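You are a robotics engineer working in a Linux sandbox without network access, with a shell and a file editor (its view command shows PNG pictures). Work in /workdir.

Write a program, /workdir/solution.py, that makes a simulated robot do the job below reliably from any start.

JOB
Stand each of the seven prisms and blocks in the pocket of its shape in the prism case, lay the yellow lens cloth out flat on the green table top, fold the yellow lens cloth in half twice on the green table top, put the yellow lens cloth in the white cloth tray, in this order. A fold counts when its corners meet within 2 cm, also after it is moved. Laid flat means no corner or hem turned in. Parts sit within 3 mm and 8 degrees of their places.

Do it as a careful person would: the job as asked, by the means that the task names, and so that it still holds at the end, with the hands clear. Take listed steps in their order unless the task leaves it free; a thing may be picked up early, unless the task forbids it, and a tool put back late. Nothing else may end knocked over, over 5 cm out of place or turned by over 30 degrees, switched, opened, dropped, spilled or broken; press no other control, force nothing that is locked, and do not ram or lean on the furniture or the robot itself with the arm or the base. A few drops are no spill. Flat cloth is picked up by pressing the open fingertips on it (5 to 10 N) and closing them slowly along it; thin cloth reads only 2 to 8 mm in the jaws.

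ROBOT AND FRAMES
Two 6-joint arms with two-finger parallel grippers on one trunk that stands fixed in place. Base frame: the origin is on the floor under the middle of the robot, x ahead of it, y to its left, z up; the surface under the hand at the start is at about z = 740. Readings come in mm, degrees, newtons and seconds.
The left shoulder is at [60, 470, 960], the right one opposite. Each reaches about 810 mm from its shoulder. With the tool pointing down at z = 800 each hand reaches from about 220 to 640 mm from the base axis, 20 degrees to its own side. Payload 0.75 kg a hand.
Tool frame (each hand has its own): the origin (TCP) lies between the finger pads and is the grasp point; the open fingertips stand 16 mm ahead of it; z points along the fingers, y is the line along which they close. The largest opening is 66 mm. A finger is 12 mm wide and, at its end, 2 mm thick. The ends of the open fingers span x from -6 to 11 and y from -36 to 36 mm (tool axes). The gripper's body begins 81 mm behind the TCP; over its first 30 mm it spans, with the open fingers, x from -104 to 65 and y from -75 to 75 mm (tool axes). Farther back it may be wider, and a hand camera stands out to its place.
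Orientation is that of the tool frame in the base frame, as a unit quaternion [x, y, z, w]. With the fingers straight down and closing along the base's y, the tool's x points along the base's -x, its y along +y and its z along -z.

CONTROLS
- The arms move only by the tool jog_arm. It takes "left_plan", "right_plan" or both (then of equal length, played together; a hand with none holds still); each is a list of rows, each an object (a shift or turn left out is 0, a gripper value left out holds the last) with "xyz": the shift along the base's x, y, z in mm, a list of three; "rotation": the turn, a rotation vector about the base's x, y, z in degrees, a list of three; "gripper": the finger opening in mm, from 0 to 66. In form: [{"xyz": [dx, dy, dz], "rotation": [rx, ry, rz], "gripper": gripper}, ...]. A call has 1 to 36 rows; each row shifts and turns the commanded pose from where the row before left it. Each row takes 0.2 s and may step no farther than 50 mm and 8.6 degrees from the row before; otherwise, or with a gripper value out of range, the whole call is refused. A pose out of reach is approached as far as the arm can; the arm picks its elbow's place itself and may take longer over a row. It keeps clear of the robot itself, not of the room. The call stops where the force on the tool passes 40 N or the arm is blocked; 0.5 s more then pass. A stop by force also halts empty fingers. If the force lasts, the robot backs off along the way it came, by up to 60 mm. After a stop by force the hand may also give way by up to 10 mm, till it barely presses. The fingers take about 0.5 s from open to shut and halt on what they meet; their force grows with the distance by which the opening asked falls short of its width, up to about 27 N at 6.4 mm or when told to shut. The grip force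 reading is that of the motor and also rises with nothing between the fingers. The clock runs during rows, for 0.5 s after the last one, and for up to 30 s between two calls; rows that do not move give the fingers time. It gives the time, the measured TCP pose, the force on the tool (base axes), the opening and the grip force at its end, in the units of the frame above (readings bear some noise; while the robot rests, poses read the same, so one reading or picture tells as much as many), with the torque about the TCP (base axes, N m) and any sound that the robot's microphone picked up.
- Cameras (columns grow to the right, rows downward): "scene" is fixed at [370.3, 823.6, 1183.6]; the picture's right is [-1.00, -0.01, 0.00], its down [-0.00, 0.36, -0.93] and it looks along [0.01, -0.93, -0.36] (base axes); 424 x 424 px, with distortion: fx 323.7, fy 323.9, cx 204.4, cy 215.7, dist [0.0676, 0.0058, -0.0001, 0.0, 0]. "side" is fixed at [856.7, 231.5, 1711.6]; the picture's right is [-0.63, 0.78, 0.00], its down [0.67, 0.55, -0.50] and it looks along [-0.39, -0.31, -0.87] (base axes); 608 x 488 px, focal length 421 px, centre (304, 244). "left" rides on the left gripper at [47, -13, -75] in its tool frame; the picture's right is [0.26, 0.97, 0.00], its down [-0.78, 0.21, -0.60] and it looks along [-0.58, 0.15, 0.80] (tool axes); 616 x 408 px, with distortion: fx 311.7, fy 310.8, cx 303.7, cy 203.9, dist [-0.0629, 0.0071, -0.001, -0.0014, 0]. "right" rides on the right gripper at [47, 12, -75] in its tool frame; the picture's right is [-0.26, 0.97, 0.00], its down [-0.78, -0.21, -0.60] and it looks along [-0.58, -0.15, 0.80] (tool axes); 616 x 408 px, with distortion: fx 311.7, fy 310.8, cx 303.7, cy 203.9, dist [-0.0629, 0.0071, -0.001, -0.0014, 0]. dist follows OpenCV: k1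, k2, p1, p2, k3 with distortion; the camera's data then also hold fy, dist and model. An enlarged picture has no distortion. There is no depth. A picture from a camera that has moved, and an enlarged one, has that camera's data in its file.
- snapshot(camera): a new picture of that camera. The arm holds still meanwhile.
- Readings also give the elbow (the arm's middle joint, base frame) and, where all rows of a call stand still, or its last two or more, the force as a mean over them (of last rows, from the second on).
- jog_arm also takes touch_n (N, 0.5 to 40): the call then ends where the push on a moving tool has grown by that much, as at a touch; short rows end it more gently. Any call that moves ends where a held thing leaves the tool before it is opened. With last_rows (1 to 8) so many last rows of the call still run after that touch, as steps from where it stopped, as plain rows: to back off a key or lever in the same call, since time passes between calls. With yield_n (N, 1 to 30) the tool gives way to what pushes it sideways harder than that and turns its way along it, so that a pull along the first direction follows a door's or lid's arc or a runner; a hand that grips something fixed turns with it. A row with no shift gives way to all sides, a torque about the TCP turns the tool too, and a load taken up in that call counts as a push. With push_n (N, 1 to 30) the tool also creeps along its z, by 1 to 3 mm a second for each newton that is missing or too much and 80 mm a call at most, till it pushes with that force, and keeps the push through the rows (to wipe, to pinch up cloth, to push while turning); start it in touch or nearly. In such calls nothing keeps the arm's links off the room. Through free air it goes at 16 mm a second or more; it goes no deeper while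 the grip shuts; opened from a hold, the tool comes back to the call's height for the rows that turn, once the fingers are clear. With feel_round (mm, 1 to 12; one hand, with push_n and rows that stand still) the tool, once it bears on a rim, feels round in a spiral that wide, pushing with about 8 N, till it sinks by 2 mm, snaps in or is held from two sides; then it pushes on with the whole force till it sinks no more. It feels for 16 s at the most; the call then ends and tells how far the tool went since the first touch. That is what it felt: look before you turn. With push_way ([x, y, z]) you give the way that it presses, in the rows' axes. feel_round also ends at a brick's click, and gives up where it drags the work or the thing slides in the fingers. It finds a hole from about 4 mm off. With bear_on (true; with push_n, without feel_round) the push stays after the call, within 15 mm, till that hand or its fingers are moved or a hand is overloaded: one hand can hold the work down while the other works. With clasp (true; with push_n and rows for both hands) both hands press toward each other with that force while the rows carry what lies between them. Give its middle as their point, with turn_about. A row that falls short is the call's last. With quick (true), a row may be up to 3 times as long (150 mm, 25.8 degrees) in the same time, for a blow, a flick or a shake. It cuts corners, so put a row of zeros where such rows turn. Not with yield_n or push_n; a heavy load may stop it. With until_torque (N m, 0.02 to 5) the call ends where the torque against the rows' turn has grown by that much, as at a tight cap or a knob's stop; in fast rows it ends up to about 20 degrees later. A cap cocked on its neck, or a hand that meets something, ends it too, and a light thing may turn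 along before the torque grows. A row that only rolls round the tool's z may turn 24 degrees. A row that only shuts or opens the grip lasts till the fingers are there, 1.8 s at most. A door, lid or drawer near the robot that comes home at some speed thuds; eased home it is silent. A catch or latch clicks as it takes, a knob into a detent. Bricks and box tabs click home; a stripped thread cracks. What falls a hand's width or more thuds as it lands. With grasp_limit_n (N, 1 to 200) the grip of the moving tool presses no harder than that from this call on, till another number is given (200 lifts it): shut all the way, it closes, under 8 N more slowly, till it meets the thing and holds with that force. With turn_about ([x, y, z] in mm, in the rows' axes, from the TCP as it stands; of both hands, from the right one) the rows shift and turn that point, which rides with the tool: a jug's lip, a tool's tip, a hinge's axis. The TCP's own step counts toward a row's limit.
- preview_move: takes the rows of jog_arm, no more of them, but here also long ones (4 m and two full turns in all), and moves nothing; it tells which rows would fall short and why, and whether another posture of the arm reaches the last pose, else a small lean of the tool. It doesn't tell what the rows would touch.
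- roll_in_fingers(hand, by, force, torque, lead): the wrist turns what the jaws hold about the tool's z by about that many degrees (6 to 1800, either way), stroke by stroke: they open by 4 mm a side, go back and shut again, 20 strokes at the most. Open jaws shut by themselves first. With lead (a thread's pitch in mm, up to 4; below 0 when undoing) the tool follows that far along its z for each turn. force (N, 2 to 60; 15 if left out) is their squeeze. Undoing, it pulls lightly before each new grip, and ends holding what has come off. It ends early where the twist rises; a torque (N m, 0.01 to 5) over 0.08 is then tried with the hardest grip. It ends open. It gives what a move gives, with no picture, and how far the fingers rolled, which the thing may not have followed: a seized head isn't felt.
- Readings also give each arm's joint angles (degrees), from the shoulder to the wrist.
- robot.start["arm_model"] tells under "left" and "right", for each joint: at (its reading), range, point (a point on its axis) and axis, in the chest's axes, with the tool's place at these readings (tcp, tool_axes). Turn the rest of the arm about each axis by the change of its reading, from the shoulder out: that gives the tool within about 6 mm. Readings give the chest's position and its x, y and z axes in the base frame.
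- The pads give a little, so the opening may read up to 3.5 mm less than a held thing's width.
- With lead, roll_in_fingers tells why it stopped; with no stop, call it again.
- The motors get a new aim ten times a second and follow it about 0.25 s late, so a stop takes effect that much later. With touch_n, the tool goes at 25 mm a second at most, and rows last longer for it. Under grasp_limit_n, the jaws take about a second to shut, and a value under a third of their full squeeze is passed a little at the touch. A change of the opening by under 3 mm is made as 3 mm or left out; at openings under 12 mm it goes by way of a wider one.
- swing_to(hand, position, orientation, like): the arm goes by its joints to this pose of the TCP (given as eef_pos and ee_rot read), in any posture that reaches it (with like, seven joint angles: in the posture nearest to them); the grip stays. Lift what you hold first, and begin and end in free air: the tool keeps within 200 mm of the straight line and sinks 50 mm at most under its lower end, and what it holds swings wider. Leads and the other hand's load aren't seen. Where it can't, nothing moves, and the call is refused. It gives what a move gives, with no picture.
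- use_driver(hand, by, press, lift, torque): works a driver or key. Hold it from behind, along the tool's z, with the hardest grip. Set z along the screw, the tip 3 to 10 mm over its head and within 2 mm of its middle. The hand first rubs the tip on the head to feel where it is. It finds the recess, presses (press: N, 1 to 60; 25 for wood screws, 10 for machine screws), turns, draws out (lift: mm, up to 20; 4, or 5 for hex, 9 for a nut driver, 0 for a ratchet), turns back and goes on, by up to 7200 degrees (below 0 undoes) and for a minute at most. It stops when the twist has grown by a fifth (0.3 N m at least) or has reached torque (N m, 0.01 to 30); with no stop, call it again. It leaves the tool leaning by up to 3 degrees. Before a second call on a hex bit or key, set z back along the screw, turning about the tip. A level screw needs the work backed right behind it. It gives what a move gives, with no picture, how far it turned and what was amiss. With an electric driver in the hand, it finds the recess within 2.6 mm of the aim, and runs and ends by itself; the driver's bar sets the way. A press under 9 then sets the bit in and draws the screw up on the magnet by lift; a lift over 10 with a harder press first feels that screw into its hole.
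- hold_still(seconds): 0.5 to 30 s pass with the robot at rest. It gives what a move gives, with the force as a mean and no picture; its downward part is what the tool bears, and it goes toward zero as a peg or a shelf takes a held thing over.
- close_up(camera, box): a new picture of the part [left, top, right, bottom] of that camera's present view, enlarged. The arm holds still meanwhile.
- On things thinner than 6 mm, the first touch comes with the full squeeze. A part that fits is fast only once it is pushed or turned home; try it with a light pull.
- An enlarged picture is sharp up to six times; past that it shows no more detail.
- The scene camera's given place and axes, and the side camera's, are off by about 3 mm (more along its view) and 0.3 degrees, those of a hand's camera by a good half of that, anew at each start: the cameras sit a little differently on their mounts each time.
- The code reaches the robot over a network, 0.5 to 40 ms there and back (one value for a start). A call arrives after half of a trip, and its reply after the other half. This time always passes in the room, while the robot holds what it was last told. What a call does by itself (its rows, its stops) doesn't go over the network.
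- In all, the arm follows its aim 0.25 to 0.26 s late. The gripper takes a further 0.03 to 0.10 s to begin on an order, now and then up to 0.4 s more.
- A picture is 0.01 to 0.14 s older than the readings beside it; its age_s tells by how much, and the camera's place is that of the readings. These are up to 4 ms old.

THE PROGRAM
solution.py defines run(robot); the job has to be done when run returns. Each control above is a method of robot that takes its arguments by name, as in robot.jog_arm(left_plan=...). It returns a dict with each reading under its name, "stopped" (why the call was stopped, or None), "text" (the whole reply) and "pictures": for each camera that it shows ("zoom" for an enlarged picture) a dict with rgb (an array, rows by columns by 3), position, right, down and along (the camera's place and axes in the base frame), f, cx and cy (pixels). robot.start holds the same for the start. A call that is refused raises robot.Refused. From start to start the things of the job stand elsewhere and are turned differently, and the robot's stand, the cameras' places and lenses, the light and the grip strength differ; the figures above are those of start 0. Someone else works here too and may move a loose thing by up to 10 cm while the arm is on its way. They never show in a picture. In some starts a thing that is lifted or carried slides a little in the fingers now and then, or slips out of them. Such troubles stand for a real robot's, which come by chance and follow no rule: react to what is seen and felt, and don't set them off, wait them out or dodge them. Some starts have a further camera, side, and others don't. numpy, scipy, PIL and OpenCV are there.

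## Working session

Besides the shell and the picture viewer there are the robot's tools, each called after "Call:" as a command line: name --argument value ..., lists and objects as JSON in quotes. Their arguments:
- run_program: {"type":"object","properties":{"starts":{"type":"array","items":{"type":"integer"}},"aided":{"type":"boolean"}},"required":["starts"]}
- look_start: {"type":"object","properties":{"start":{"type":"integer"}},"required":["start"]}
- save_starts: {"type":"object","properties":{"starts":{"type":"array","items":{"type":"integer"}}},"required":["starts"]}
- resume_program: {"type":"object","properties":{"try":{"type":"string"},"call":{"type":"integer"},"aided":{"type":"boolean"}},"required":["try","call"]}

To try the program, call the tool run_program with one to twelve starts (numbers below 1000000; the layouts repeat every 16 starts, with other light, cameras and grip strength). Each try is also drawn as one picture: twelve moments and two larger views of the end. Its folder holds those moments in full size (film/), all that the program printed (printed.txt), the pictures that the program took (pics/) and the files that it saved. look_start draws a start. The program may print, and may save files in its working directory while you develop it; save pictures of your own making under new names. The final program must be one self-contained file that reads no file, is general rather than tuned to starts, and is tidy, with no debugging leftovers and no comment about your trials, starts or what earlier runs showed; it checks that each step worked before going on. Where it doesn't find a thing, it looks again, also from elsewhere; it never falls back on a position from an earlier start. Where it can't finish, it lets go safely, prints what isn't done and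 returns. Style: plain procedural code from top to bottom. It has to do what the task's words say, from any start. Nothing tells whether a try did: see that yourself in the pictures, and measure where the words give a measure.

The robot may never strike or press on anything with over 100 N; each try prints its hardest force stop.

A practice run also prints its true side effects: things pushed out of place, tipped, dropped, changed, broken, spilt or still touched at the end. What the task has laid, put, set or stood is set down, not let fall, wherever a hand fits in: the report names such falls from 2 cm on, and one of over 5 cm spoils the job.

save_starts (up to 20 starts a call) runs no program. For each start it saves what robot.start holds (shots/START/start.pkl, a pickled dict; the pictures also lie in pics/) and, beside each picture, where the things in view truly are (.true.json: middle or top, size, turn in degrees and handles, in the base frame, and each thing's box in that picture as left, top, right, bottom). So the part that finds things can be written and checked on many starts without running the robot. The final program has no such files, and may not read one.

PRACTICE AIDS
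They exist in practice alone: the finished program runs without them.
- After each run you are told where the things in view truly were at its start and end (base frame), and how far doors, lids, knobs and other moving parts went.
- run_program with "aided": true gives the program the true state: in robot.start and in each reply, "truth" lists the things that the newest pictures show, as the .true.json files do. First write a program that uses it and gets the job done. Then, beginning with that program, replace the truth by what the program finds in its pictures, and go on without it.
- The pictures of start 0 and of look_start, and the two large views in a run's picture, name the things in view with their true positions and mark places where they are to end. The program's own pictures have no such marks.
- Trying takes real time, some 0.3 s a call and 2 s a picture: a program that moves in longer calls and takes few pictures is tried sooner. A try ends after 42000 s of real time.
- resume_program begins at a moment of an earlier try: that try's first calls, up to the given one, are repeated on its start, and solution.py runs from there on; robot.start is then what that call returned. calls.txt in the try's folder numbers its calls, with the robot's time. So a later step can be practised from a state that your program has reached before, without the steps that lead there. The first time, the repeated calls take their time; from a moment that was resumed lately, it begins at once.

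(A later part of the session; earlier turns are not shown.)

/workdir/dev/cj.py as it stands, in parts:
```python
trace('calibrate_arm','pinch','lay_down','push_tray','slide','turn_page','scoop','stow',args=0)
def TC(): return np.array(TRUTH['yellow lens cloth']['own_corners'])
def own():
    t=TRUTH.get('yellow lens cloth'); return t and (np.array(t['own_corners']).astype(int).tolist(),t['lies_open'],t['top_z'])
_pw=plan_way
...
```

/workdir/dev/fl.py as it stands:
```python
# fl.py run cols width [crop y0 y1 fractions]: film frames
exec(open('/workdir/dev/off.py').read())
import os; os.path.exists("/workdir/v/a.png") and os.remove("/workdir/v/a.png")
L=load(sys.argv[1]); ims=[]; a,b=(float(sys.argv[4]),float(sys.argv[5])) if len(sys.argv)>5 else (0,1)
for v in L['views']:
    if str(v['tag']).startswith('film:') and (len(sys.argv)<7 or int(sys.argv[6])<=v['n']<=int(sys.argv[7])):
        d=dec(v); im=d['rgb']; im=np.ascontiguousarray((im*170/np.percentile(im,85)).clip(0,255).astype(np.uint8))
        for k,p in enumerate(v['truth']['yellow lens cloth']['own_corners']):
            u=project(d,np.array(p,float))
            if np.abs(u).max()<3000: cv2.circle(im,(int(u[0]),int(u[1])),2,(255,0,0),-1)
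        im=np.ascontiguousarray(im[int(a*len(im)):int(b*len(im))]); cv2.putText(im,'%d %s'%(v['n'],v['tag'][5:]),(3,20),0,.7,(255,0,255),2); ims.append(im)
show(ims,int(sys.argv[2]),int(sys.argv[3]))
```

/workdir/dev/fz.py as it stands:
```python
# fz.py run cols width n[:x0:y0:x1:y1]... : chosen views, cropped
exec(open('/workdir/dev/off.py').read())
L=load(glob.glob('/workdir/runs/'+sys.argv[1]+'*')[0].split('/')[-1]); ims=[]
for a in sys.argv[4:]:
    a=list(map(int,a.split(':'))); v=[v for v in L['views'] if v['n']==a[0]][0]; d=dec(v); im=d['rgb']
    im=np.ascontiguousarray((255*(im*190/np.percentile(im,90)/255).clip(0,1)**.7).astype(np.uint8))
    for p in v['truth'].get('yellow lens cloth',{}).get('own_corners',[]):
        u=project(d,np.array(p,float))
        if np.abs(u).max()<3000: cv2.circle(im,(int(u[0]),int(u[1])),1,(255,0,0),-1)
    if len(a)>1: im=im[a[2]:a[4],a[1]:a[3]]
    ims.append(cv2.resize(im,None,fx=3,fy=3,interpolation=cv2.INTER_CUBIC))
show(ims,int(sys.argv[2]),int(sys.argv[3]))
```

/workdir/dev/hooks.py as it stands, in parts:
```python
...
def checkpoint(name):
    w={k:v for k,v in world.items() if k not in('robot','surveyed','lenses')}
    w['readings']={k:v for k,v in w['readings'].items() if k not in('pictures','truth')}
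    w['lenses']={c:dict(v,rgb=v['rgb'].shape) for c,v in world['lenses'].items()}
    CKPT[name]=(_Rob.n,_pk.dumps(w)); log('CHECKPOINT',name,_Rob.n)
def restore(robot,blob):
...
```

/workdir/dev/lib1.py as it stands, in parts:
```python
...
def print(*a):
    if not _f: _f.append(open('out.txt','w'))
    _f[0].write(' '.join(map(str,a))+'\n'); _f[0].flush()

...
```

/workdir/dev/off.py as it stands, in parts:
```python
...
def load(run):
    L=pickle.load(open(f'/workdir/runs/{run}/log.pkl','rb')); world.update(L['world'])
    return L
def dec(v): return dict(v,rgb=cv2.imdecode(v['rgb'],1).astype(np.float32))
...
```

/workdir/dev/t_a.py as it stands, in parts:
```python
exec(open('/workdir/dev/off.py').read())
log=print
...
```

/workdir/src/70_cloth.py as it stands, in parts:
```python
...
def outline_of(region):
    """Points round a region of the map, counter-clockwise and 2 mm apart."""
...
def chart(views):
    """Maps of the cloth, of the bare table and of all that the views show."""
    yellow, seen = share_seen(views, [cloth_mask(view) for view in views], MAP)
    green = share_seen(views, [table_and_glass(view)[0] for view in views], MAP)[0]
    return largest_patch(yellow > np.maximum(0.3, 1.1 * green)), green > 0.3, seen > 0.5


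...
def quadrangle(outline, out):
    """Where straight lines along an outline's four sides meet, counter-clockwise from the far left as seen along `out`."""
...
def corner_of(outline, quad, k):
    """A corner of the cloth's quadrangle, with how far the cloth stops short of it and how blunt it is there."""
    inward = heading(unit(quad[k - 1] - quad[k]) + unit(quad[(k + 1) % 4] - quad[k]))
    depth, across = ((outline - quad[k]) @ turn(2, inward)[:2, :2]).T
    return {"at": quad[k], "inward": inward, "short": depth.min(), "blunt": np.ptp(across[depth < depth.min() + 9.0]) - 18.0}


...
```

View /workdir/v/a.png

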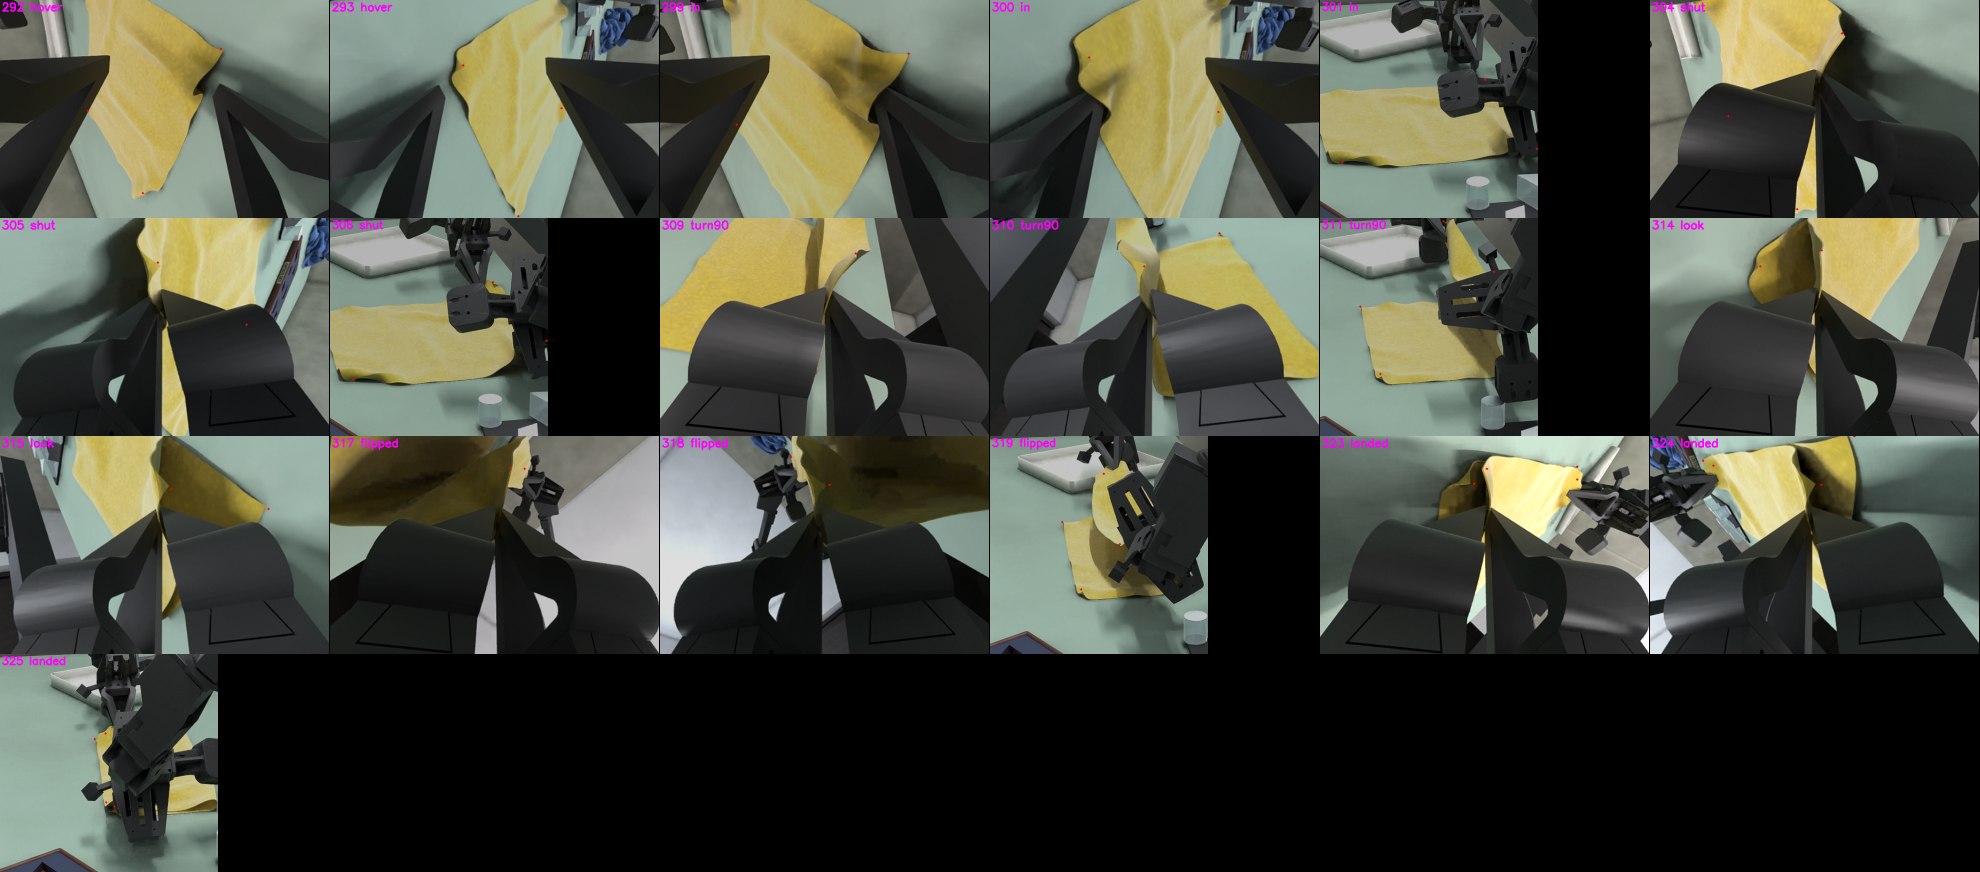

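```bash
cd /workdir; cat src/30_see.py | head -120; nproc; free -g | head -2
```

```text
# ---------------------------------------------------------------- pictures

def as_view(picture):
    """A picture free of distortion, with its camera's pose and lens."""
    rgb, focal = np.asarray(picture["rgb"]), float(picture["f"])
    centre = np.array([picture["cx"], picture["cy"]]) - 0.5
    if picture.get("dist") is not None:
        lens = np.array([[focal, 0, centre[0]], [0, picture.get("fy", focal), centre[1]], [0, 0, 1.0]])
        plain = np.array([[focal, 0, centre[0]], [0, focal, centre[1]], [0, 0, 1.0]])
        maps = cv2.initUndistortRectifyMap(lens, np.asarray(picture["dist"], float), None, plain,
                                           rgb.shape[1::-1], cv2.CV_32FC1)
        rgb = cv2.remap(rgb, *maps, cv2.INTER_CUBIC, borderMode=cv2.BORDER_REPLICATE)
    u, _, vt = np.linalg.svd(np.array([picture["right"], picture["down"], picture["along"]], float).T)
    return {"rgb": rgb.astype(np.float32), "focal": focal, "centre": centre,
            "pose": (np.array(picture["position"], float), u @ vt)}


def project(view, points):
    local = (np.asarray(points, float) - view["pose"][0]) @ view["pose"][1]
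    return local[..., :2] / np.maximum(local[..., 2:], 1e-3) * view["focal"] + view["centre"]


def on_plane(view, pixels, z):
    """Where the rays through these pixels meet the height z."""
    flat = (np.asarray(pixels, float) - view["centre"]) / view["focal"]
    rays = np.concatenate([flat, np.ones_like(flat[..., :1])], axis=-1) @ view["pose"][1].T
    return view["pose"][0] + rays * (z - view["pose"][0][2]) / np.minimum(rays[..., 2:], -1e-3)


def inside(view, pixels, border=0.0):
    height, width = view["rgb"].shape[:2]
    return np.all((pixels >= border) & (pixels <= np.array([width, height]) - 1 - border), axis=-1)


def sample(image, pixels):
    """Values of an image at a two-dimensional array of pixels; zero outside."""
    pixels = np.clip(pixels, -1e4, 1e4).astype(np.float32)
    return cv2.remap(image.astype(np.float32, copy=False), pixels[..., 0], pixels[..., 1], cv2.INTER_LINEAR)


def bare_view(camera):
    """What a camera would see now, without taking the picture."""
    view = dict(world["lenses"][camera])
    if camera in HANDS:
        view["pose"] = compose(tool(camera), camera_mount(camera))
    return view


def look(camera, around=None):
    """Take a picture, enlarged on the points `around` if any are given."""
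    whole, box = bare_view(camera), None
    if around is not None:
        size, pixels = np.array(whole["rgb"].shape[1::-1]), project(whole, around)
        low, high = np.clip(pixels.min(axis=0), 0, size), np.clip(pixels.max(axis=0), 0, size)
        half = size * max(((high - low) / size).max(), 1 / 6) / 2
        middle = np.clip((low + high) / 2, half, size - half)
        if half[0] < 0.42 * size[0]:
            box = [int(round(v)) for v in np.r_[middle - half, middle + half]]
    if box is None:
        view = as_view(world["robot"].snapshot(camera=camera)["pictures"][camera])
    else:
        view = as_view(world["robot"].close_up(camera=camera, box=box)["pictures"]["zoom"])
    view["camera"] = camera
    if camera in HANDS:
        view.update(pose=whole["pose"], q=world[camera]["q"].copy(), opening=opening(camera))
    return view


def grid_on(low, high, step, z):
    """Points on a level plane: rows run along y, columns along x."""
    x, y = np.meshgrid(np.arange(low[0], high[0], step), np.arange(low[1], high[1], step))
    return np.stack([x, y, np.full_like(x, z)], axis=-1)


def edge_normals(view, points, tangents):
    """Pixels of points on edges, and the edges' normals in the picture."""
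    pixels = project(view, points)
    along = unit(project(view, points + 0.1 * tangents) - pixels)
    return pixels, np.c_[-along[:, 1], along[:, 0]]


def edge_slopes(view, points, normals, pivot):
    """How far points move along their normals, in pixels, for a shift (mm) and turn (degrees) about `pivot`."""
    position, R = view["pose"]
    local = (points - position) @ R
    depth = local[:, 2:]
    per_mm = np.c_[normals, -(normals * local[:, :2]).sum(axis=1, keepdims=True) / depth] @ R.T * view["focal"] / depth
    return np.c_[per_mm, np.radians(np.cross(points - pivot, per_mm))]


def strongest_step(strength, offsets):
    """For each row of edge strengths: the offset of its peak, to a fraction of a pixel, and the peak's height."""
    peak, height = strength.argmax(axis=1), strength.max(axis=1)
    close = np.abs(offsets - offsets[peak][:, None]) < 1.6
    weight = np.clip(strength - 0.6 * height[:, None], 0, None) * close + 1e-9
    return (weight * offsets).sum(axis=1) / weight.sum(axis=1), height * (peak > 0) * (peak < len(offsets) - 1)


def robust_step(slopes, misses, scale, prior, step=0.0):
    """Least squares that shrugs off misses well beyond `scale`. Gives the step and its information."""
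    step = step + np.zeros(slopes.shape[1])
    for width in (3.0, 2.0, 1.4, 1.0, 1.0):
        weight = 1.0 / (1.0 + ((misses - slopes @ step) / (width * scale)) ** 2) ** 2
        information = slopes.T @ (slopes * weight[:, None]) + prior
        step = np.linalg.solve(information, slopes.T @ (weight * misses))
    return step, information


def nudged(pose, step):
    return pose[0] + step[:3], to_matrix(step[3:]) @ pose[1]


def viewpoint(hand, target, distance, direction, pixel=(300, 150), roll=None):
    """Joints that put `target` at that pixel of the hand's camera, seen as nearly as possible from
    `distance` along `direction`. `roll` asks for a heading of the tool. None if there are none."""
    lens, mount, best = world["lenses"][hand], camera_mount(hand), (np.inf, None)
    ray = mount[1] @ unit(np.r_[(np.array(pixel) - lens["centre"]) / lens["focal"], 1.0])
    away = unit(lifted(target - world[hand]["shoulder"], 0.0))
2
               total        used        free      shared  buff/cache   available
Mem:               3           0           3           0           0           3
```

```bash
cd /workdir; cat > dev/t_open.py <<'E'
exec(open('/workdir/dev/off.py').read())
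import re
run=sys.argv[1]; L=load(run); V=L['views']
lines=open(f'/workdir/runs/{run}/out.txt').read().split('\n')
ev=[]
for l in lines:
    m=re.match(r'\[(\d+) \d+s\] +(\S+)(.*)',l)
    if m: ev.append((int(m[1]),m[2],m[3]))
acts=''
for n,k,rest_ in ev:
    if k=='PINCH': acts+=' P'+rest_.split()[0]+re.search(r'k(\d) d(\d+)',rest_)[0].replace(' ','')+'/%.1f'%float(re.search(r'open (\S+)',rest_)[1])
    if k=='probe' and 'ironed' in rest_: acts+=' I'
    if k=='CHECKPOINT' and 'flat' in rest_: print('  FLAT'); break
    if k=='SEE':
        vs=[dec(v) for v in V if v['tag']=='watch' and n-2<v['n']<=n]
        T=np.array(vs[-1]['truth']['yellow lens cloth']['own_corners']); lo=vs[-1]['truth']['yellow lens cloth']['lies_open']
        if lo<0.85: acts='%d*'%(int(acts.split('*')[0])+1) if '*' in acts else '1*'; continue
        o=outline_of(chart(vs)[0]); q=quadrangle(o,0.); s=''
        for j in range(4):
            k_=np.linalg.norm(q-T[j,:2],axis=1).argmin(); c=corner_of(o,q,k_)
            s+=' | d%2d z%2d s%2d b%2d'%(np.linalg.norm(q[k_]-T[j,:2]),T[j,2]-740,c['short'],c['blunt'])
        print(run[-2:],'%3d %.2f'%(n,lo),s,acts[-60:]); acts=''
E
for s in 32 33 34 35 37 38 39 40 41 42 46 47; do python3 dev/t_open.py 092_start$s > /tmp/o$s.txt 2>&1 & done; wait; cat /tmp/o??.txt
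```

```text
32 239 0.91  | d 6 z 1 s 7 b 1 | d 3 z11 s 4 b 9 | d 5 z16 s-1 b 0 | d23 z 9 s 8 b29 11* Plk3d6/0.0 Prk0d6/1.8 Plk3d15/2.1
32 257 0.92  | d 6 z 1 s 1 b 0 | d 5 z11 s 1 b 3 | d 9 z17 s-1 b-2 | d24 z 8 s15 b20  I I
32 276 0.86  | d13 z 1 s 5 b 1 | d38 z13 s13 b12 | d34 z23 s-9 b-3 | d21 z 2 s10 b16  Plk2d1/1.5 Prk1d6/2.1
32 296 0.96  | d14 z23 s-3 b 0 | d 5 z 4 s13 b23 | d 8 z 3 s 5 b 2 | d19 z 1 s 6 b19  Plk3d8/1.5 Prk0d7/1.5
32 321 0.95  | d 6 z12 s 0 b 0 | d 4 z 3 s12 b19 | d 8 z 3 s 6 b 2 | d21 z 1 s 7 b21  I I I
32 339 0.94  | d 6 z12 s 0 b 2 | d 3 z 2 s10 b17 | d 9 z 3 s 6 b 1 | d21 z 1 s 8 b22  I I
32 363 0.96  | d 0 z 1 s 9 b 5 | d14 z11 s-2 b 1 | d 6 z11 s-1 b 0 | d22 z 8 s13 b24  Plk2d5/1.5 Prk1d5/9.9
32 388 0.96  | d 2 z 1 s 9 b 5 | d16 z 6 s-3 b 3 | d 5 z 4 s 0 b 2 | d18 z 8 s11 b19  I I I
32 399 0.96  | d 1 z 1 s 9 b 5 | d14 z 6 s-4 b-1 | d 5 z 4 s-1 b 0 | d19 z 7 s10 b20  I
32 437 0.92  | d 7 z 6 s 5 b 6 | d13 z 1 s14 b22 | d 5 z10 s 3 b 0 | d24 z 6 s13 b14 1* Plk2d2/10.5 Prk1d5/1.8
32 455 0.92  | d 5 z 5 s 8 b 3 | d12 z 1 s11 b19 | d 2 z 1 s 0 b 0 | d23 z 6 s13 b16  I I
  FLAT
33 122 0.85  | d48 z 1 s-19 b12 | d15 z 2 s 4 b 5 | d 5 z 1 s11 b 5 | d13 z11 s 3 b 3 4* Plk0d36/2.6 Prk3d5/1.7
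33 300 0.85  | d 7 z12 s 4 b 7 | d29 z23 s 8 b12 | d16 z21 s 2 b 8 | d25 z14 s10 b17 7* Plk3d21/3.3 Prk2d22/2.0
33 320 0.96  | d18 z13 s 8 b16 | d 9 z19 s-7 b 1 | d 4 z 3 s 2 b 0 | d 4 z 1 s 8 b10  Plk0d5/1.7 Prk1d16/1.7
33 339 0.95  | d12 z14 s 5 b 9 | d 5 z11 s-5 b 0 | d 4 z 3 s-2 b 0 | d 2 z 1 s 9 b 8  I I
  FLAT
34 129 0.94  | d 8 z 1 s12 b22 | d 8 z 1 s 5 b 0 | d20 z 1 s 0 b 0 | d 5 z11 s 1 b 6 3* Plk0d7/2.2 Prk3d3/1.8
34 147 0.94  | d 2 z 1 s 6 b10 | d 6 z 1 s 8 b 5 | d22 z 1 s 2 b 3 | d 6 z 7 s 0 b 5  I I
  FLAT
35 137 0.95  | d 6 z 1 s 5 b11 | d14 z 1 s 8 b 7 | d17 z 8 s 6 b 0 | d36 z16 s22 b40 4* Plk2d4/3.6 Prk1d14/2.0
35 163 0.93  | d 6 z 1 s 5 b 6 | d20 z 1 s10 b23 | d14 z 3 s 8 b 6 | d16 z19 s16 b31  I I I
35 211 0.95  | d15 z 1 s 4 b 9 | d30 z 1 s21 b39 | d 1 z 2 s 8 b 5 | d13 z20 s 5 b 5 1* Plk0d2/1.8 Prk1d24/1.8
35 230 0.95  | d 8 z 1 s 1 b 9 | d30 z 1 s17 b34 | d 3 z 1 s 8 b 3 | d13 z20 s 4 b 4  I I
35 241 0.94  | d 9 z 1 s 2 b 9 | d31 z 1 s18 b35 | d 4 z 1 s10 b 3 | d12 z20 s 3 b 3  I
35 258 0.87  | d 6 z 9 s 1 b 5 | d29 z11 s15 b26 | d 6 z 2 s-6 b 4 | d17 z32 s-2 b 4  Plk3d2/2.0 Prk2d6/1.8
35 276 0.98  | d11 z15 s 3 b 7 | d24 z14 s16 b12 | d11 z 9 s11 b12 | d 5 z 1 s 5 b 2  Plk0d3/1.6 Prk1d12/2.0
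35 295 0.96  | d10 z15 s 2 b 3 | d23 z10 s18 b20 | d11 z 9 s11 b12 | d 6 z 1 s 5 b 3  I I
35 306 0.96  | d 9 z15 s 2 b 5 | d23 z10 s18 b24 | d12 z 9 s12 b14 | d 5 z 1 s 5 b 3  I
35 360 0.95  | d 6 z 7 s 5 b 6 | d23 z 6 s23 b47 | d 8 z 1 s 6 b 2 | d46 z21 s27 b42 2* Plk3d9/8.6 Prk0d2/1.4
35 386 0.95  | d 3 z 5 s 4 b 6 | d20 z 1 s15 b28 | d 8 z 1 s 5 b 2 | d31 z22 s20 b33  I I I
35 405 0.95  | d 6 z 5 s 5 b 7 | d18 z 1 s14 b30 | d 7 z 1 s 6 b 6 | d24 z22 s16 b25  I I
35 452 0.92  | d 4 z 1 s 5 b 6 | d39 z 1 s32 b60 | d15 z27 s-3 b-2 | d31 z 0 s14 b18 1* Plk2d17/2.0 Prk3d47/2.0
35 478 0.92  | d 5 z 1 s 4 b 3 | d35 z 1 s29 b58 | d 5 z11 s-3 b-1 | d33 z 0 s12 b17  I I I
35 489 0.92  | d 3 z 1 s 6 b 8 | d33 z 1 s28 b60 | d 5 z11 s-4 b-2 | d34 z 0 s12 b10  I
35 532 0.93  | d 2 z 4 s 7 b 2 | d29 z 1 s25 b32 | d23 z23 s17 b25 | d29 z18 s17 b18 1* Plk1d28/7.2 Prk2d29/11.1
35 551 0.93  | d 1 z 4 s 8 b 8 | d29 z 1 s16 b22 | d14 z20 s11 b17 | d29 z18 s19 b16  I I
  FLAT
37 108 0.98  | d12 z 8 s 0 b 4 | d 5 z 1 s 5 b15 | d 8 z 6 s 1 b 1 | d10 z13 s 8 b 8 3* Plk1d9/1.5 Prk0d13/1.7
37 127 0.96  | d12 z 5 s 3 b 7 | d 2 z 1 s 5 b16 | d 8 z 5 s 2 b 2 | d 9 z 1 s 6 b 3  I I
37 144 0.85  | d31 z21 s 2 b 6 | d24 z 8 s 3 b 6 | d 8 z 1 s 4 b 0 | d49 z 1 s32 b56  Plk1d9/1.7 Prk0d11/1.7
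37 170 0.86  | d29 z13 s 0 b 0 | d19 z 4 s 1 b 1 | d 9 z 1 s 5 b 3 | d50 z 1 s32 b60  I I I
37 267 0.90  | d17 z 1 s-1 b-4 | d27 z 2 s13 b26 | d 2 z 1 s-1 b 1 | d 6 z13 s 8 b 1 6* Plk2d2/2.3 Prk1d18/1.9
37 286 0.91  | d17 z 1 s-1 b-3 | d25 z 3 s11 b25 | d 2 z 1 s 0 b 1 | d 3 z13 s 5 b 1  I I
37 297 0.89  | d16 z 1 s 0 b-2 | d23 z 2 s 9 b24 | d 4 z 1 s 0 b 0 | d 5 z13 s 7 b 3  I
37 333 0.97  | d11 z 1 s 8 b 8 | d22 z12 s15 b35 | d13 z12 s 4 b 5 | d 8 z 1 s 7 b 3 1* Plk2d9/1.5 Prk1d20/2.1
37 352 0.96  | d11 z 1 s 9 b 2 | d17 z12 s 7 b13 | d 4 z11 s 5 b 1 | d 8 z 1 s 6 b 3  I I
  FLAT
38 114 0.94  | d14 z10 s-1 b 2 | d22 z 7 s19 b30 | d 2 z 1 s 8 b 8 | d 2 z 1 s 5 b 5 3* Plk0d2/1.8 Prk1d0/0.0 Prk1d6/1.8
38 133 0.94  | d17 z 6 s 2 b 1 | d22 z 7 s18 b26 | d 3 z 1 s 7 b 9 | d 1 z 1 s 5 b 4  I I
38 150 0.87  | d 1 z 3 s 6 b 7 | d17 z 1 s12 b23 | d10 z29 s 7 b 3 | d20 z 2 s 3 b 5  Plk3d6/1.8 Prk2d5/1.8
38 176 0.86  | d 2 z 3 s 7 b 5 | d14 z 1 s10 b21 | d11 z25 s 0 b 0 | d14 z10 s 0 b 0  I I I
38 187 0.86  | d 1 z 3 s 6 b 3 | d14 z 1 s 9 b21 | d12 z25 s 0 b-1 | d14 z10 s 0 b 1  I
38 247 0.86  | d 5 z 2 s 8 b 5 | d16 z 7 s14 b20 | d16 z13 s12 b 8 | d 8 z14 s-3 b11 2* Plk2d17/6.3 Prk3d17/1.8
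38 268 0.96  | d 3 z11 s 0 b-2 | d17 z11 s 5 b 3 | d 3 z12 s 4 b 3 | d11 z 5 s 8 b 7  Plk1d24/1.8 Prk0d7/1.5
38 287 0.96  | d 3 z 8 s 0 b-3 | d 9 z10 s 6 b 4 | d 4 z12 s 6 b 2 | d11 z 4 s10 b12  I I
  FLAT
39 109 0.95  | d24 z 1 s17 b27 | d15 z 1 s18 b32 | d 3 z 1 s 3 b 0 | d14 z 1 s14 b21 3* Plk0d5/1.7 Prk3d7/1.7
39 135 0.93  | d14 z 1 s16 b23 | d 8 z 1 s16 b32 | d 3 z 1 s 4 b 1 | d 7 z 1 s 9 b 9  I I I
39 173 0.94  | d23 z22 s10 b12 | d21 z20 s20 b23 | d 9 z13 s 2 b-2 | d14 z13 s 2 b 1 1* Plk1d22/2.8 Prk2d8/1.7
39 192 0.94  | d23 z22 s 9 b12 | d15 z18 s18 b29 | d 8 z 7 s 2 b 0 | d13 z13 s 1 b 2  I I
39 203 0.94  | d25 z22 s11 b10 | d14 z18 s19 b28 | d 7 z 8 s 2 b-1 | d14 z13 s 0 b 1  I
39 220 0.86  | d13 z 1 s 0 b 3 | d35 z 1 s11 b16 | d39 z 7 s 8 b13 | d 6 z 1 s12 b24  Plk0d13/1.7 Prk3d8/2.0
39 238 0.87  | d12 z 1 s-1 b 3 | d34 z 1 s 9 b 5 | d40 z 7 s 9 b 8 | d 2 z 1 s 4 b 6  I I
39 276 0.97  | d 7 z17 s 1 b 4 | d15 z20 s19 b35 | d 4 z10 s 3 b-2 | d12 z16 s 0 b 2 1* Plk0d6/1.7 Prk3d8/1.7
39 302 0.97  | d 2 z11 s 0 b-1 | d12 z19 s19 b35 | d 4 z10 s 4 b-2 | d12 z15 s-2 b-2  I I I
39 313 0.97  | d 1 z11 s 0 b 0 | d13 z19 s21 b34 | d 6 z10 s 6 b 1 | d11 z15 s-1 b 0  I
39 350 0.97  | d 4 z 1 s 3 b 0 | d17 z 1 s13 b39 | d13 z13 s 0 b 2 | d 5 z 1 s11 b12 1* Plk1d19/2.2 Prk2d5/2.0
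39 369 0.97  | d 5 z 1 s 6 b 0 | d 5 z 1 s 9 b32 | d 8 z 8 s 0 b 2 | d 4 z 1 s10 b12  I I
39 380 0.96  | d 6 z 1 s 7 b 1 | d 4 z 1 s 8 b32 | d 9 z 8 s 0 b 7 | d 6 z 1 s12 b14  I
39 429 0.95  | d 5 z 3 s 5 b 6 | d 9 z 2 s11 b 7 | d 8 z 8 s 4 b 0 | d19 z11 s 8 b18 1* Plk1d60/2.0 Prk2d7/1.7
39 440 0.93  | d 4 z 3 s 3 b 4 | d11 z 2 s16 b 5 | d 4 z 1 s 3 b 4 | d20 z11 s 6 b14  I
  FLAT
40 123 0.96  | d 8 z 1 s 5 b12 | d 4 z10 s 2 b 2 | d 4 z 7 s 5 b 3 | d10 z 7 s 3 b 5 3* Plk0d4/0.0 Prk3d2/1.8 Plk0d3/1.8
40 142 0.96  | d 4 z 1 s 8 b16 | d 4 z10 s 4 b 2 | d 4 z 7 s 7 b 7 | d 9 z 7 s 2 b 5  I I
40 159 0.86  | d21 z26 s-2 b 8 | d 2 z 1 s 7 b 4 | d 4 z 1 s 7 b 9 | d24 z15 s 5 b 7  Plk0d5/1.8 Prk3d4/1.8
40 178 0.97  | d11 z14 s12 b21 | d12 z 1 s10 b23 | d11 z 1 s 6 b 6 | d 5 z 4 s 7 b10  Plk1d4/1.8 Prk2d3/1.8
40 204 0.96  | d 8 z14 s13 b23 | d11 z 1 s 8 b22 | d 7 z 1 s 8 b10 | d 5 z 4 s 7 b 5  I I I
40 222 0.96  | d 8 z14 s12 b21 | d10 z 1 s 9 b21 | d 7 z 1 s 8 b 9 | d 5 z 4 s 6 b 4  I I
40 257 0.88  | d29 z 1 s 1 b 0 | d18 z11 s15 b24 | d 6 z12 s 9 b 8 | d30 z 1 s-1 b11 1* Plk0d25/2.2 Prk3d22/2.2
40 283 0.88  | d31 z 1 s 4 b 4 | d 7 z13 s12 b18 | d 7 z12 s10 b 8 | d32 z 1 s 0 b 8  I I I
40 294 0.88  | d31 z 1 s 5 b 7 | d 8 z13 s11 b20 | d 8 z12 s10 b 8 | d31 z 1 s 1 b10  I
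40 376 0.89  | d37 z 8 s 8 b10 | d40 z 1 s26 b17 | d16 z 1 s 7 b-2 | d 0 z11 s 5 b 5 3* Plk0d19/2.0 Prk1d25/2.0
40 395 0.93  | d 9 z13 s-3 b-2 | d33 z 1 s18 b14 | d17 z 1 s11 b 3 | d 4 z11 s 4 b 5  I I
  FLAT
41 130 0.96  | d 3 z 1 s 7 b 3 | d 0 z 1 s 2 b 3 | d 8 z 8 s 7 b 7 | d 7 z 1 s 7 b19 4* Plk0d3/0.0 Prk3d2/1.6 Plk0d3/1.6
41 149 0.96  | d 3 z 1 s 5 b 2 | d 1 z 1 s 1 b 1 | d10 z 8 s10 b10 | d 6 z 1 s 7 b19  I I
41 196 0.96  | d11 z 1 s13 b 3 | d26 z 1 s12 b 8 | d 1 z 1 s 7 b16 | d12 z12 s11 b18 1* Plk0d13/1.9 Prk3d9/1.6
41 222 0.95  | d 3 z 1 s 4 b 3 | d23 z 1 s14 b 9 | d 4 z 1 s 7 b14 | d14 z12 s 9 b17  I I I
41 233 0.95  | d 7 z 1 s 6 b 0 | d25 z 1 s10 b 8 | d 1 z 1 s 8 b14 | d 8 z13 s 7 b12  I
  FLAT
42 191 0.94  | d 7 z 1 s12 b 5 | d31 z22 s18 b39 | d11 z13 s-2 b-4 | d10 z 1 s 4 b 7 7* Plk0d11/2.1 Prk1d20/2.1
42 210 0.94  | d 2 z 1 s 7 b 3 | d17 z15 s16 b34 | d12 z14 s-1 b-3 | d10 z 1 s 3 b 8  I I
42 227 0.87  | d 6 z 8 s 7 b 0 | d46 z 1 s22 b42 | d21 z15 s 3 b 7 | d12 z 9 s11 b10  Plk3d6/1.7 Prk2d8/1.5
42 248 0.97  | d 3 z 8 s 4 b 3 | d17 z 1 s12 b21 | d 9 z11 s 7 b 8 | d 9 z 8 s 9 b18  Plk0d11/1.7 Prk1d24/1.9
42 274 0.94  | d 4 z 8 s 4 b 2 | d17 z 1 s12 b21 | d11 z11 s 9 b10 | d 6 z 9 s 7 b16  I I I
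42 293 0.93  | d 3 z 8 s 6 b 2 | d19 z 1 s13 b26 | d 8 z11 s 6 b 5 | d 5 z 9 s 7 b17  I I
42 332 0.95  | d 3 z 3 s11 b10 | d40 z14 s23 b43 | d 6 z 4 s 6 b 9 | d11 z 1 s 9 b15 1* Plk3d4/1.7 Prk2d13/2.5
42 358 0.95  | d 4 z 3 s13 b 8 | d25 z20 s18 b35 | d 7 z 5 s 0 b-4 | d12 z 1 s 8 b21  I I I
42 377 0.94  | d 5 z 3 s13 b 8 | d23 z20 s17 b32 | d 8 z 5 s 2 b 0 | d11 z 1 s 7 b20  I I
42 523 0.93  | d 8 z 9 s 1 b 5 | d35 z19 s28 b38 | d10 z 1 s10 b 9 | d20 z 1 s20 b21 6* Plk3d14/1.9 Prk2d33/1.7
42 549 0.91  | d 8 z 8 s 4 b 3 | d31 z17 s26 b35 | d 8 z 1 s 7 b 6 | d21 z 1 s14 b12  I I I
42 560 0.91  | d 7 z 8 s 5 b 7 | d23 z16 s23 b30 | d 7 z 1 s 8 b 7 | d20 z 1 s16 b16  I
46 138 0.88  | d 8 z 2 s 5 b-5 | d10 z 1 s12 b11 | d25 z 1 s-3 b-3 | d 7 z 6 s-1 b 0 4* Plk0d3/2.0 Prk3d1/1.8
46 156 0.87  | d17 z 1 s 7 b 0 | d11 z 1 s14 b11 | d26 z 1 s-1 b-5 | d 7 z 5 s-2 b 0  I I
46 195 0.97  | d 7 z 3 s 9 b18 | d21 z15 s15 b22 | d 4 z 5 s 8 b 5 | d 5 z 1 s 0 b13 1* Plk0d4/1.6 Prk3d2/1.6
46 221 0.95  | d 4 z 5 s 5 b11 | d16 z17 s15 b22 | d 5 z 6 s 8 b 6 | d 5 z 1 s 1 b12  I I I
46 232 0.95  | d 3 z 6 s 6 b10 | d16 z17 s13 b22 | d 6 z 6 s 9 b 5 | d 6 z 1 s 0 b 9  I
46 249 0.87  | d20 z17 s 9 b14 | d12 z 1 s12 b18 | d 3 z 1 s 8 b 8 | d18 z 2 s 1 b 0  Plk0d8/1.6 Prk3d4/1.6
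46 266 0.93  | d 9 z13 s14 b12 | d20 z 1 s 9 b22 | d33 z 1 s 6 b 9 | d14 z10 s14 b20  Plk1d2/1.6 Prk2d67/3.4
46 292 0.94  | d11 z13 s17 b15 | d21 z 1 s 9 b21 | d19 z 1 s12 b11 | d11 z10 s10 b16  I I I
46 303 0.93  | d11 z13 s16 b13 | d21 z 1 s 9 b23 | d21 z 1 s14 b10 | d10 z10 s 9 b16  I
46 345 0.97  | d 2 z15 s-2 b-5 | d23 z10 s16 b31 | d 4 z14 s 3 b 3 | d10 z 1 s10 b20 1* Plk1d9/1.8 Prk2d4/1.6
46 370 0.96  | d 3 z15 s 0 b-4 | d21 z14 s15 b25 | d 3 z 9 s 1 b 2 | d 9 z 1 s 6 b14  I I I
46 381 0.96  | d 5 z15 s 0 b-2 | d21 z14 s15 b24 | d 1 z 9 s 2 b 3 | d10 z 1 s 5 b11  I
46 406 0.86  | d36 z10 s 1 b 9 | d24 z 1 s16 b28 | d 1 z 1 s 5 b 3 | d23 z15 s22 b19  Plk0d7/0.0 Prk3d9/1.8 Plk0d4/2.0
46 423 0.96  | d17 z18 s19 b19 | d24 z 1 s11 b27 | d 8 z10 s 2 b 0 | d16 z13 s15 b18  Plk1d14/2.0 Prk2d3/1.6
46 442 0.96  | d17 z18 s19 b16 | d31 z 1 s13 b38 | d 4 z 7 s 3 b 4 | d16 z13 s15 b18  I I
46 453 0.96  | d17 z18 s20 b15 | d30 z 1 s13 b38 | d 5 z 7 s 3 b 1 | d16 z13 s14 b18  I
46 489 0.94  | d 4 z 3 s 9 b 3 | d25 z20 s22 b38 | d 2 z11 s 3 b-1 | d14 z 4 s10 b14 1* Plk1d11/2.0 Prk2d2/1.8
46 507 0.94  | d 4 z 4 s 9 b 3 | d24 z21 s21 b26 | d 2 z 1 s 2 b 6 | d12 z 4 s 8 b17  I I
46 518 0.94  | d 4 z 3 s 8 b 2 | d17 z20 s16 b20 | d 4 z 1 s 2 b 6 | d12 z 4 s 7 b17  I
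  FLAT
47 123 0.89  | d 7 z 1 s 4 b 0 | d20 z28 s25 b49 | d20 z 1 s 5 b 9 | d67 z 1 s30 b81 3* Plk2d16/1.5 Prk3d39/1.9
47 143 0.90  | d 9 z 1 s 4 b 0 | d18 z26 s20 b38 | d19 z 1 s 3 b 9 | d68 z 1 s33 b84  I I
47 164 0.88  | d15 z16 s-13 b-6 | d33 z16 s 5 b 3 | d12 z 8 s 9 b-3 | d17 z27 s18 b19  Plk1d11/1.9 Prk0d7/1.9
```

```bash
cd /workdir; grep -h "ironed" runs/092_start39/out.txt | sed -n 4,12p | cut -c1-200; python3 dev/fl.py 092_start39 4 480 0 1 174 203
```

```text
[180 357s]   probe ironed [[538, 81, 762], [276, 56, 749], [292, -213, 752], [563, -191, 753]] {'l': ([317, 34, 744], 64.4)}
[188 373s]   probe ironed [[540, 82, 762], [280, 55, 758], [294, -204, 740], [564, -190, 753]] {'r': ([335, -169, 740], 63.3)}
[199 392s]   probe ironed [[539, 80, 762], [282, 60, 749], [291, -210, 748], [564, -190, 753]] {'l': ([321, 38, 745], 63.8)}
[227 453s]   probe ironed [[269, 65, 741], [516, 8, 741], [463, -249, 747], [252, -218, 741]] {'r': ([315, 26, 741], 64.1)}
[234 465s]   probe ironed [[269, 64, 741], [516, 8, 741], [463, -249, 747], [245, -214, 741]] {'r': ([291, -183, 743], 64.1)}
[283 553s]   probe ironed [[577, 57, 740], [303, 48, 760], [287, -228, 750], [566, -226, 756]] {'l': ([549, 20, 747], 63.8)}
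[291 568s]   probe ironed [[578, 57, 751], [297, 61, 752], [286, -225, 750], [566, -226, 756]] {'r': ([328, 33, 747], 64.1)}
[298 580s]   probe ironed [[579, 58, 751], [303, 54, 759], [287, -225, 750], [570, -230, 747]] {'r': ([546, -197, 740], 64.4)}
[309 597s]   probe ironed [[583, 57, 751], [305, 64, 752], [285, -217, 750], [565, -228, 755]] {'r': ([338, 37, 747], 61.6)}
```

View /workdir/v/a.png

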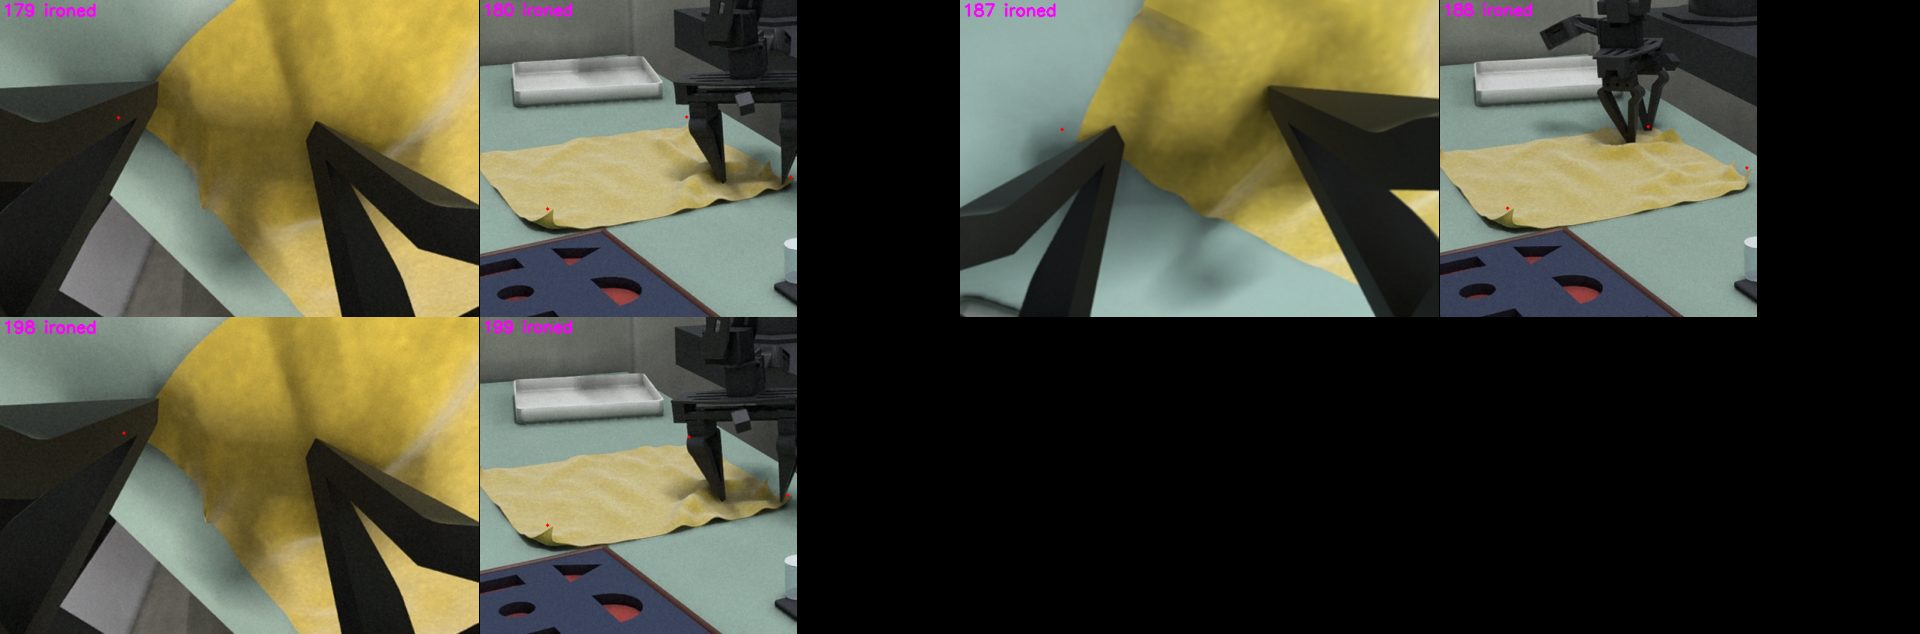

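```bash
cd /workdir; python3 dev/fz.py 092_start41 5 390 244:200:0:520:300 253:200:0:520:300 262:200:0:520:300 274:200:0:520:300 283:200:0:520:300 245:100:0:420:300 254:100:0:420:300 263:100:0:420:300 275:100:0:420:300 284:100:0:420:300
```

```text
(no output)
```

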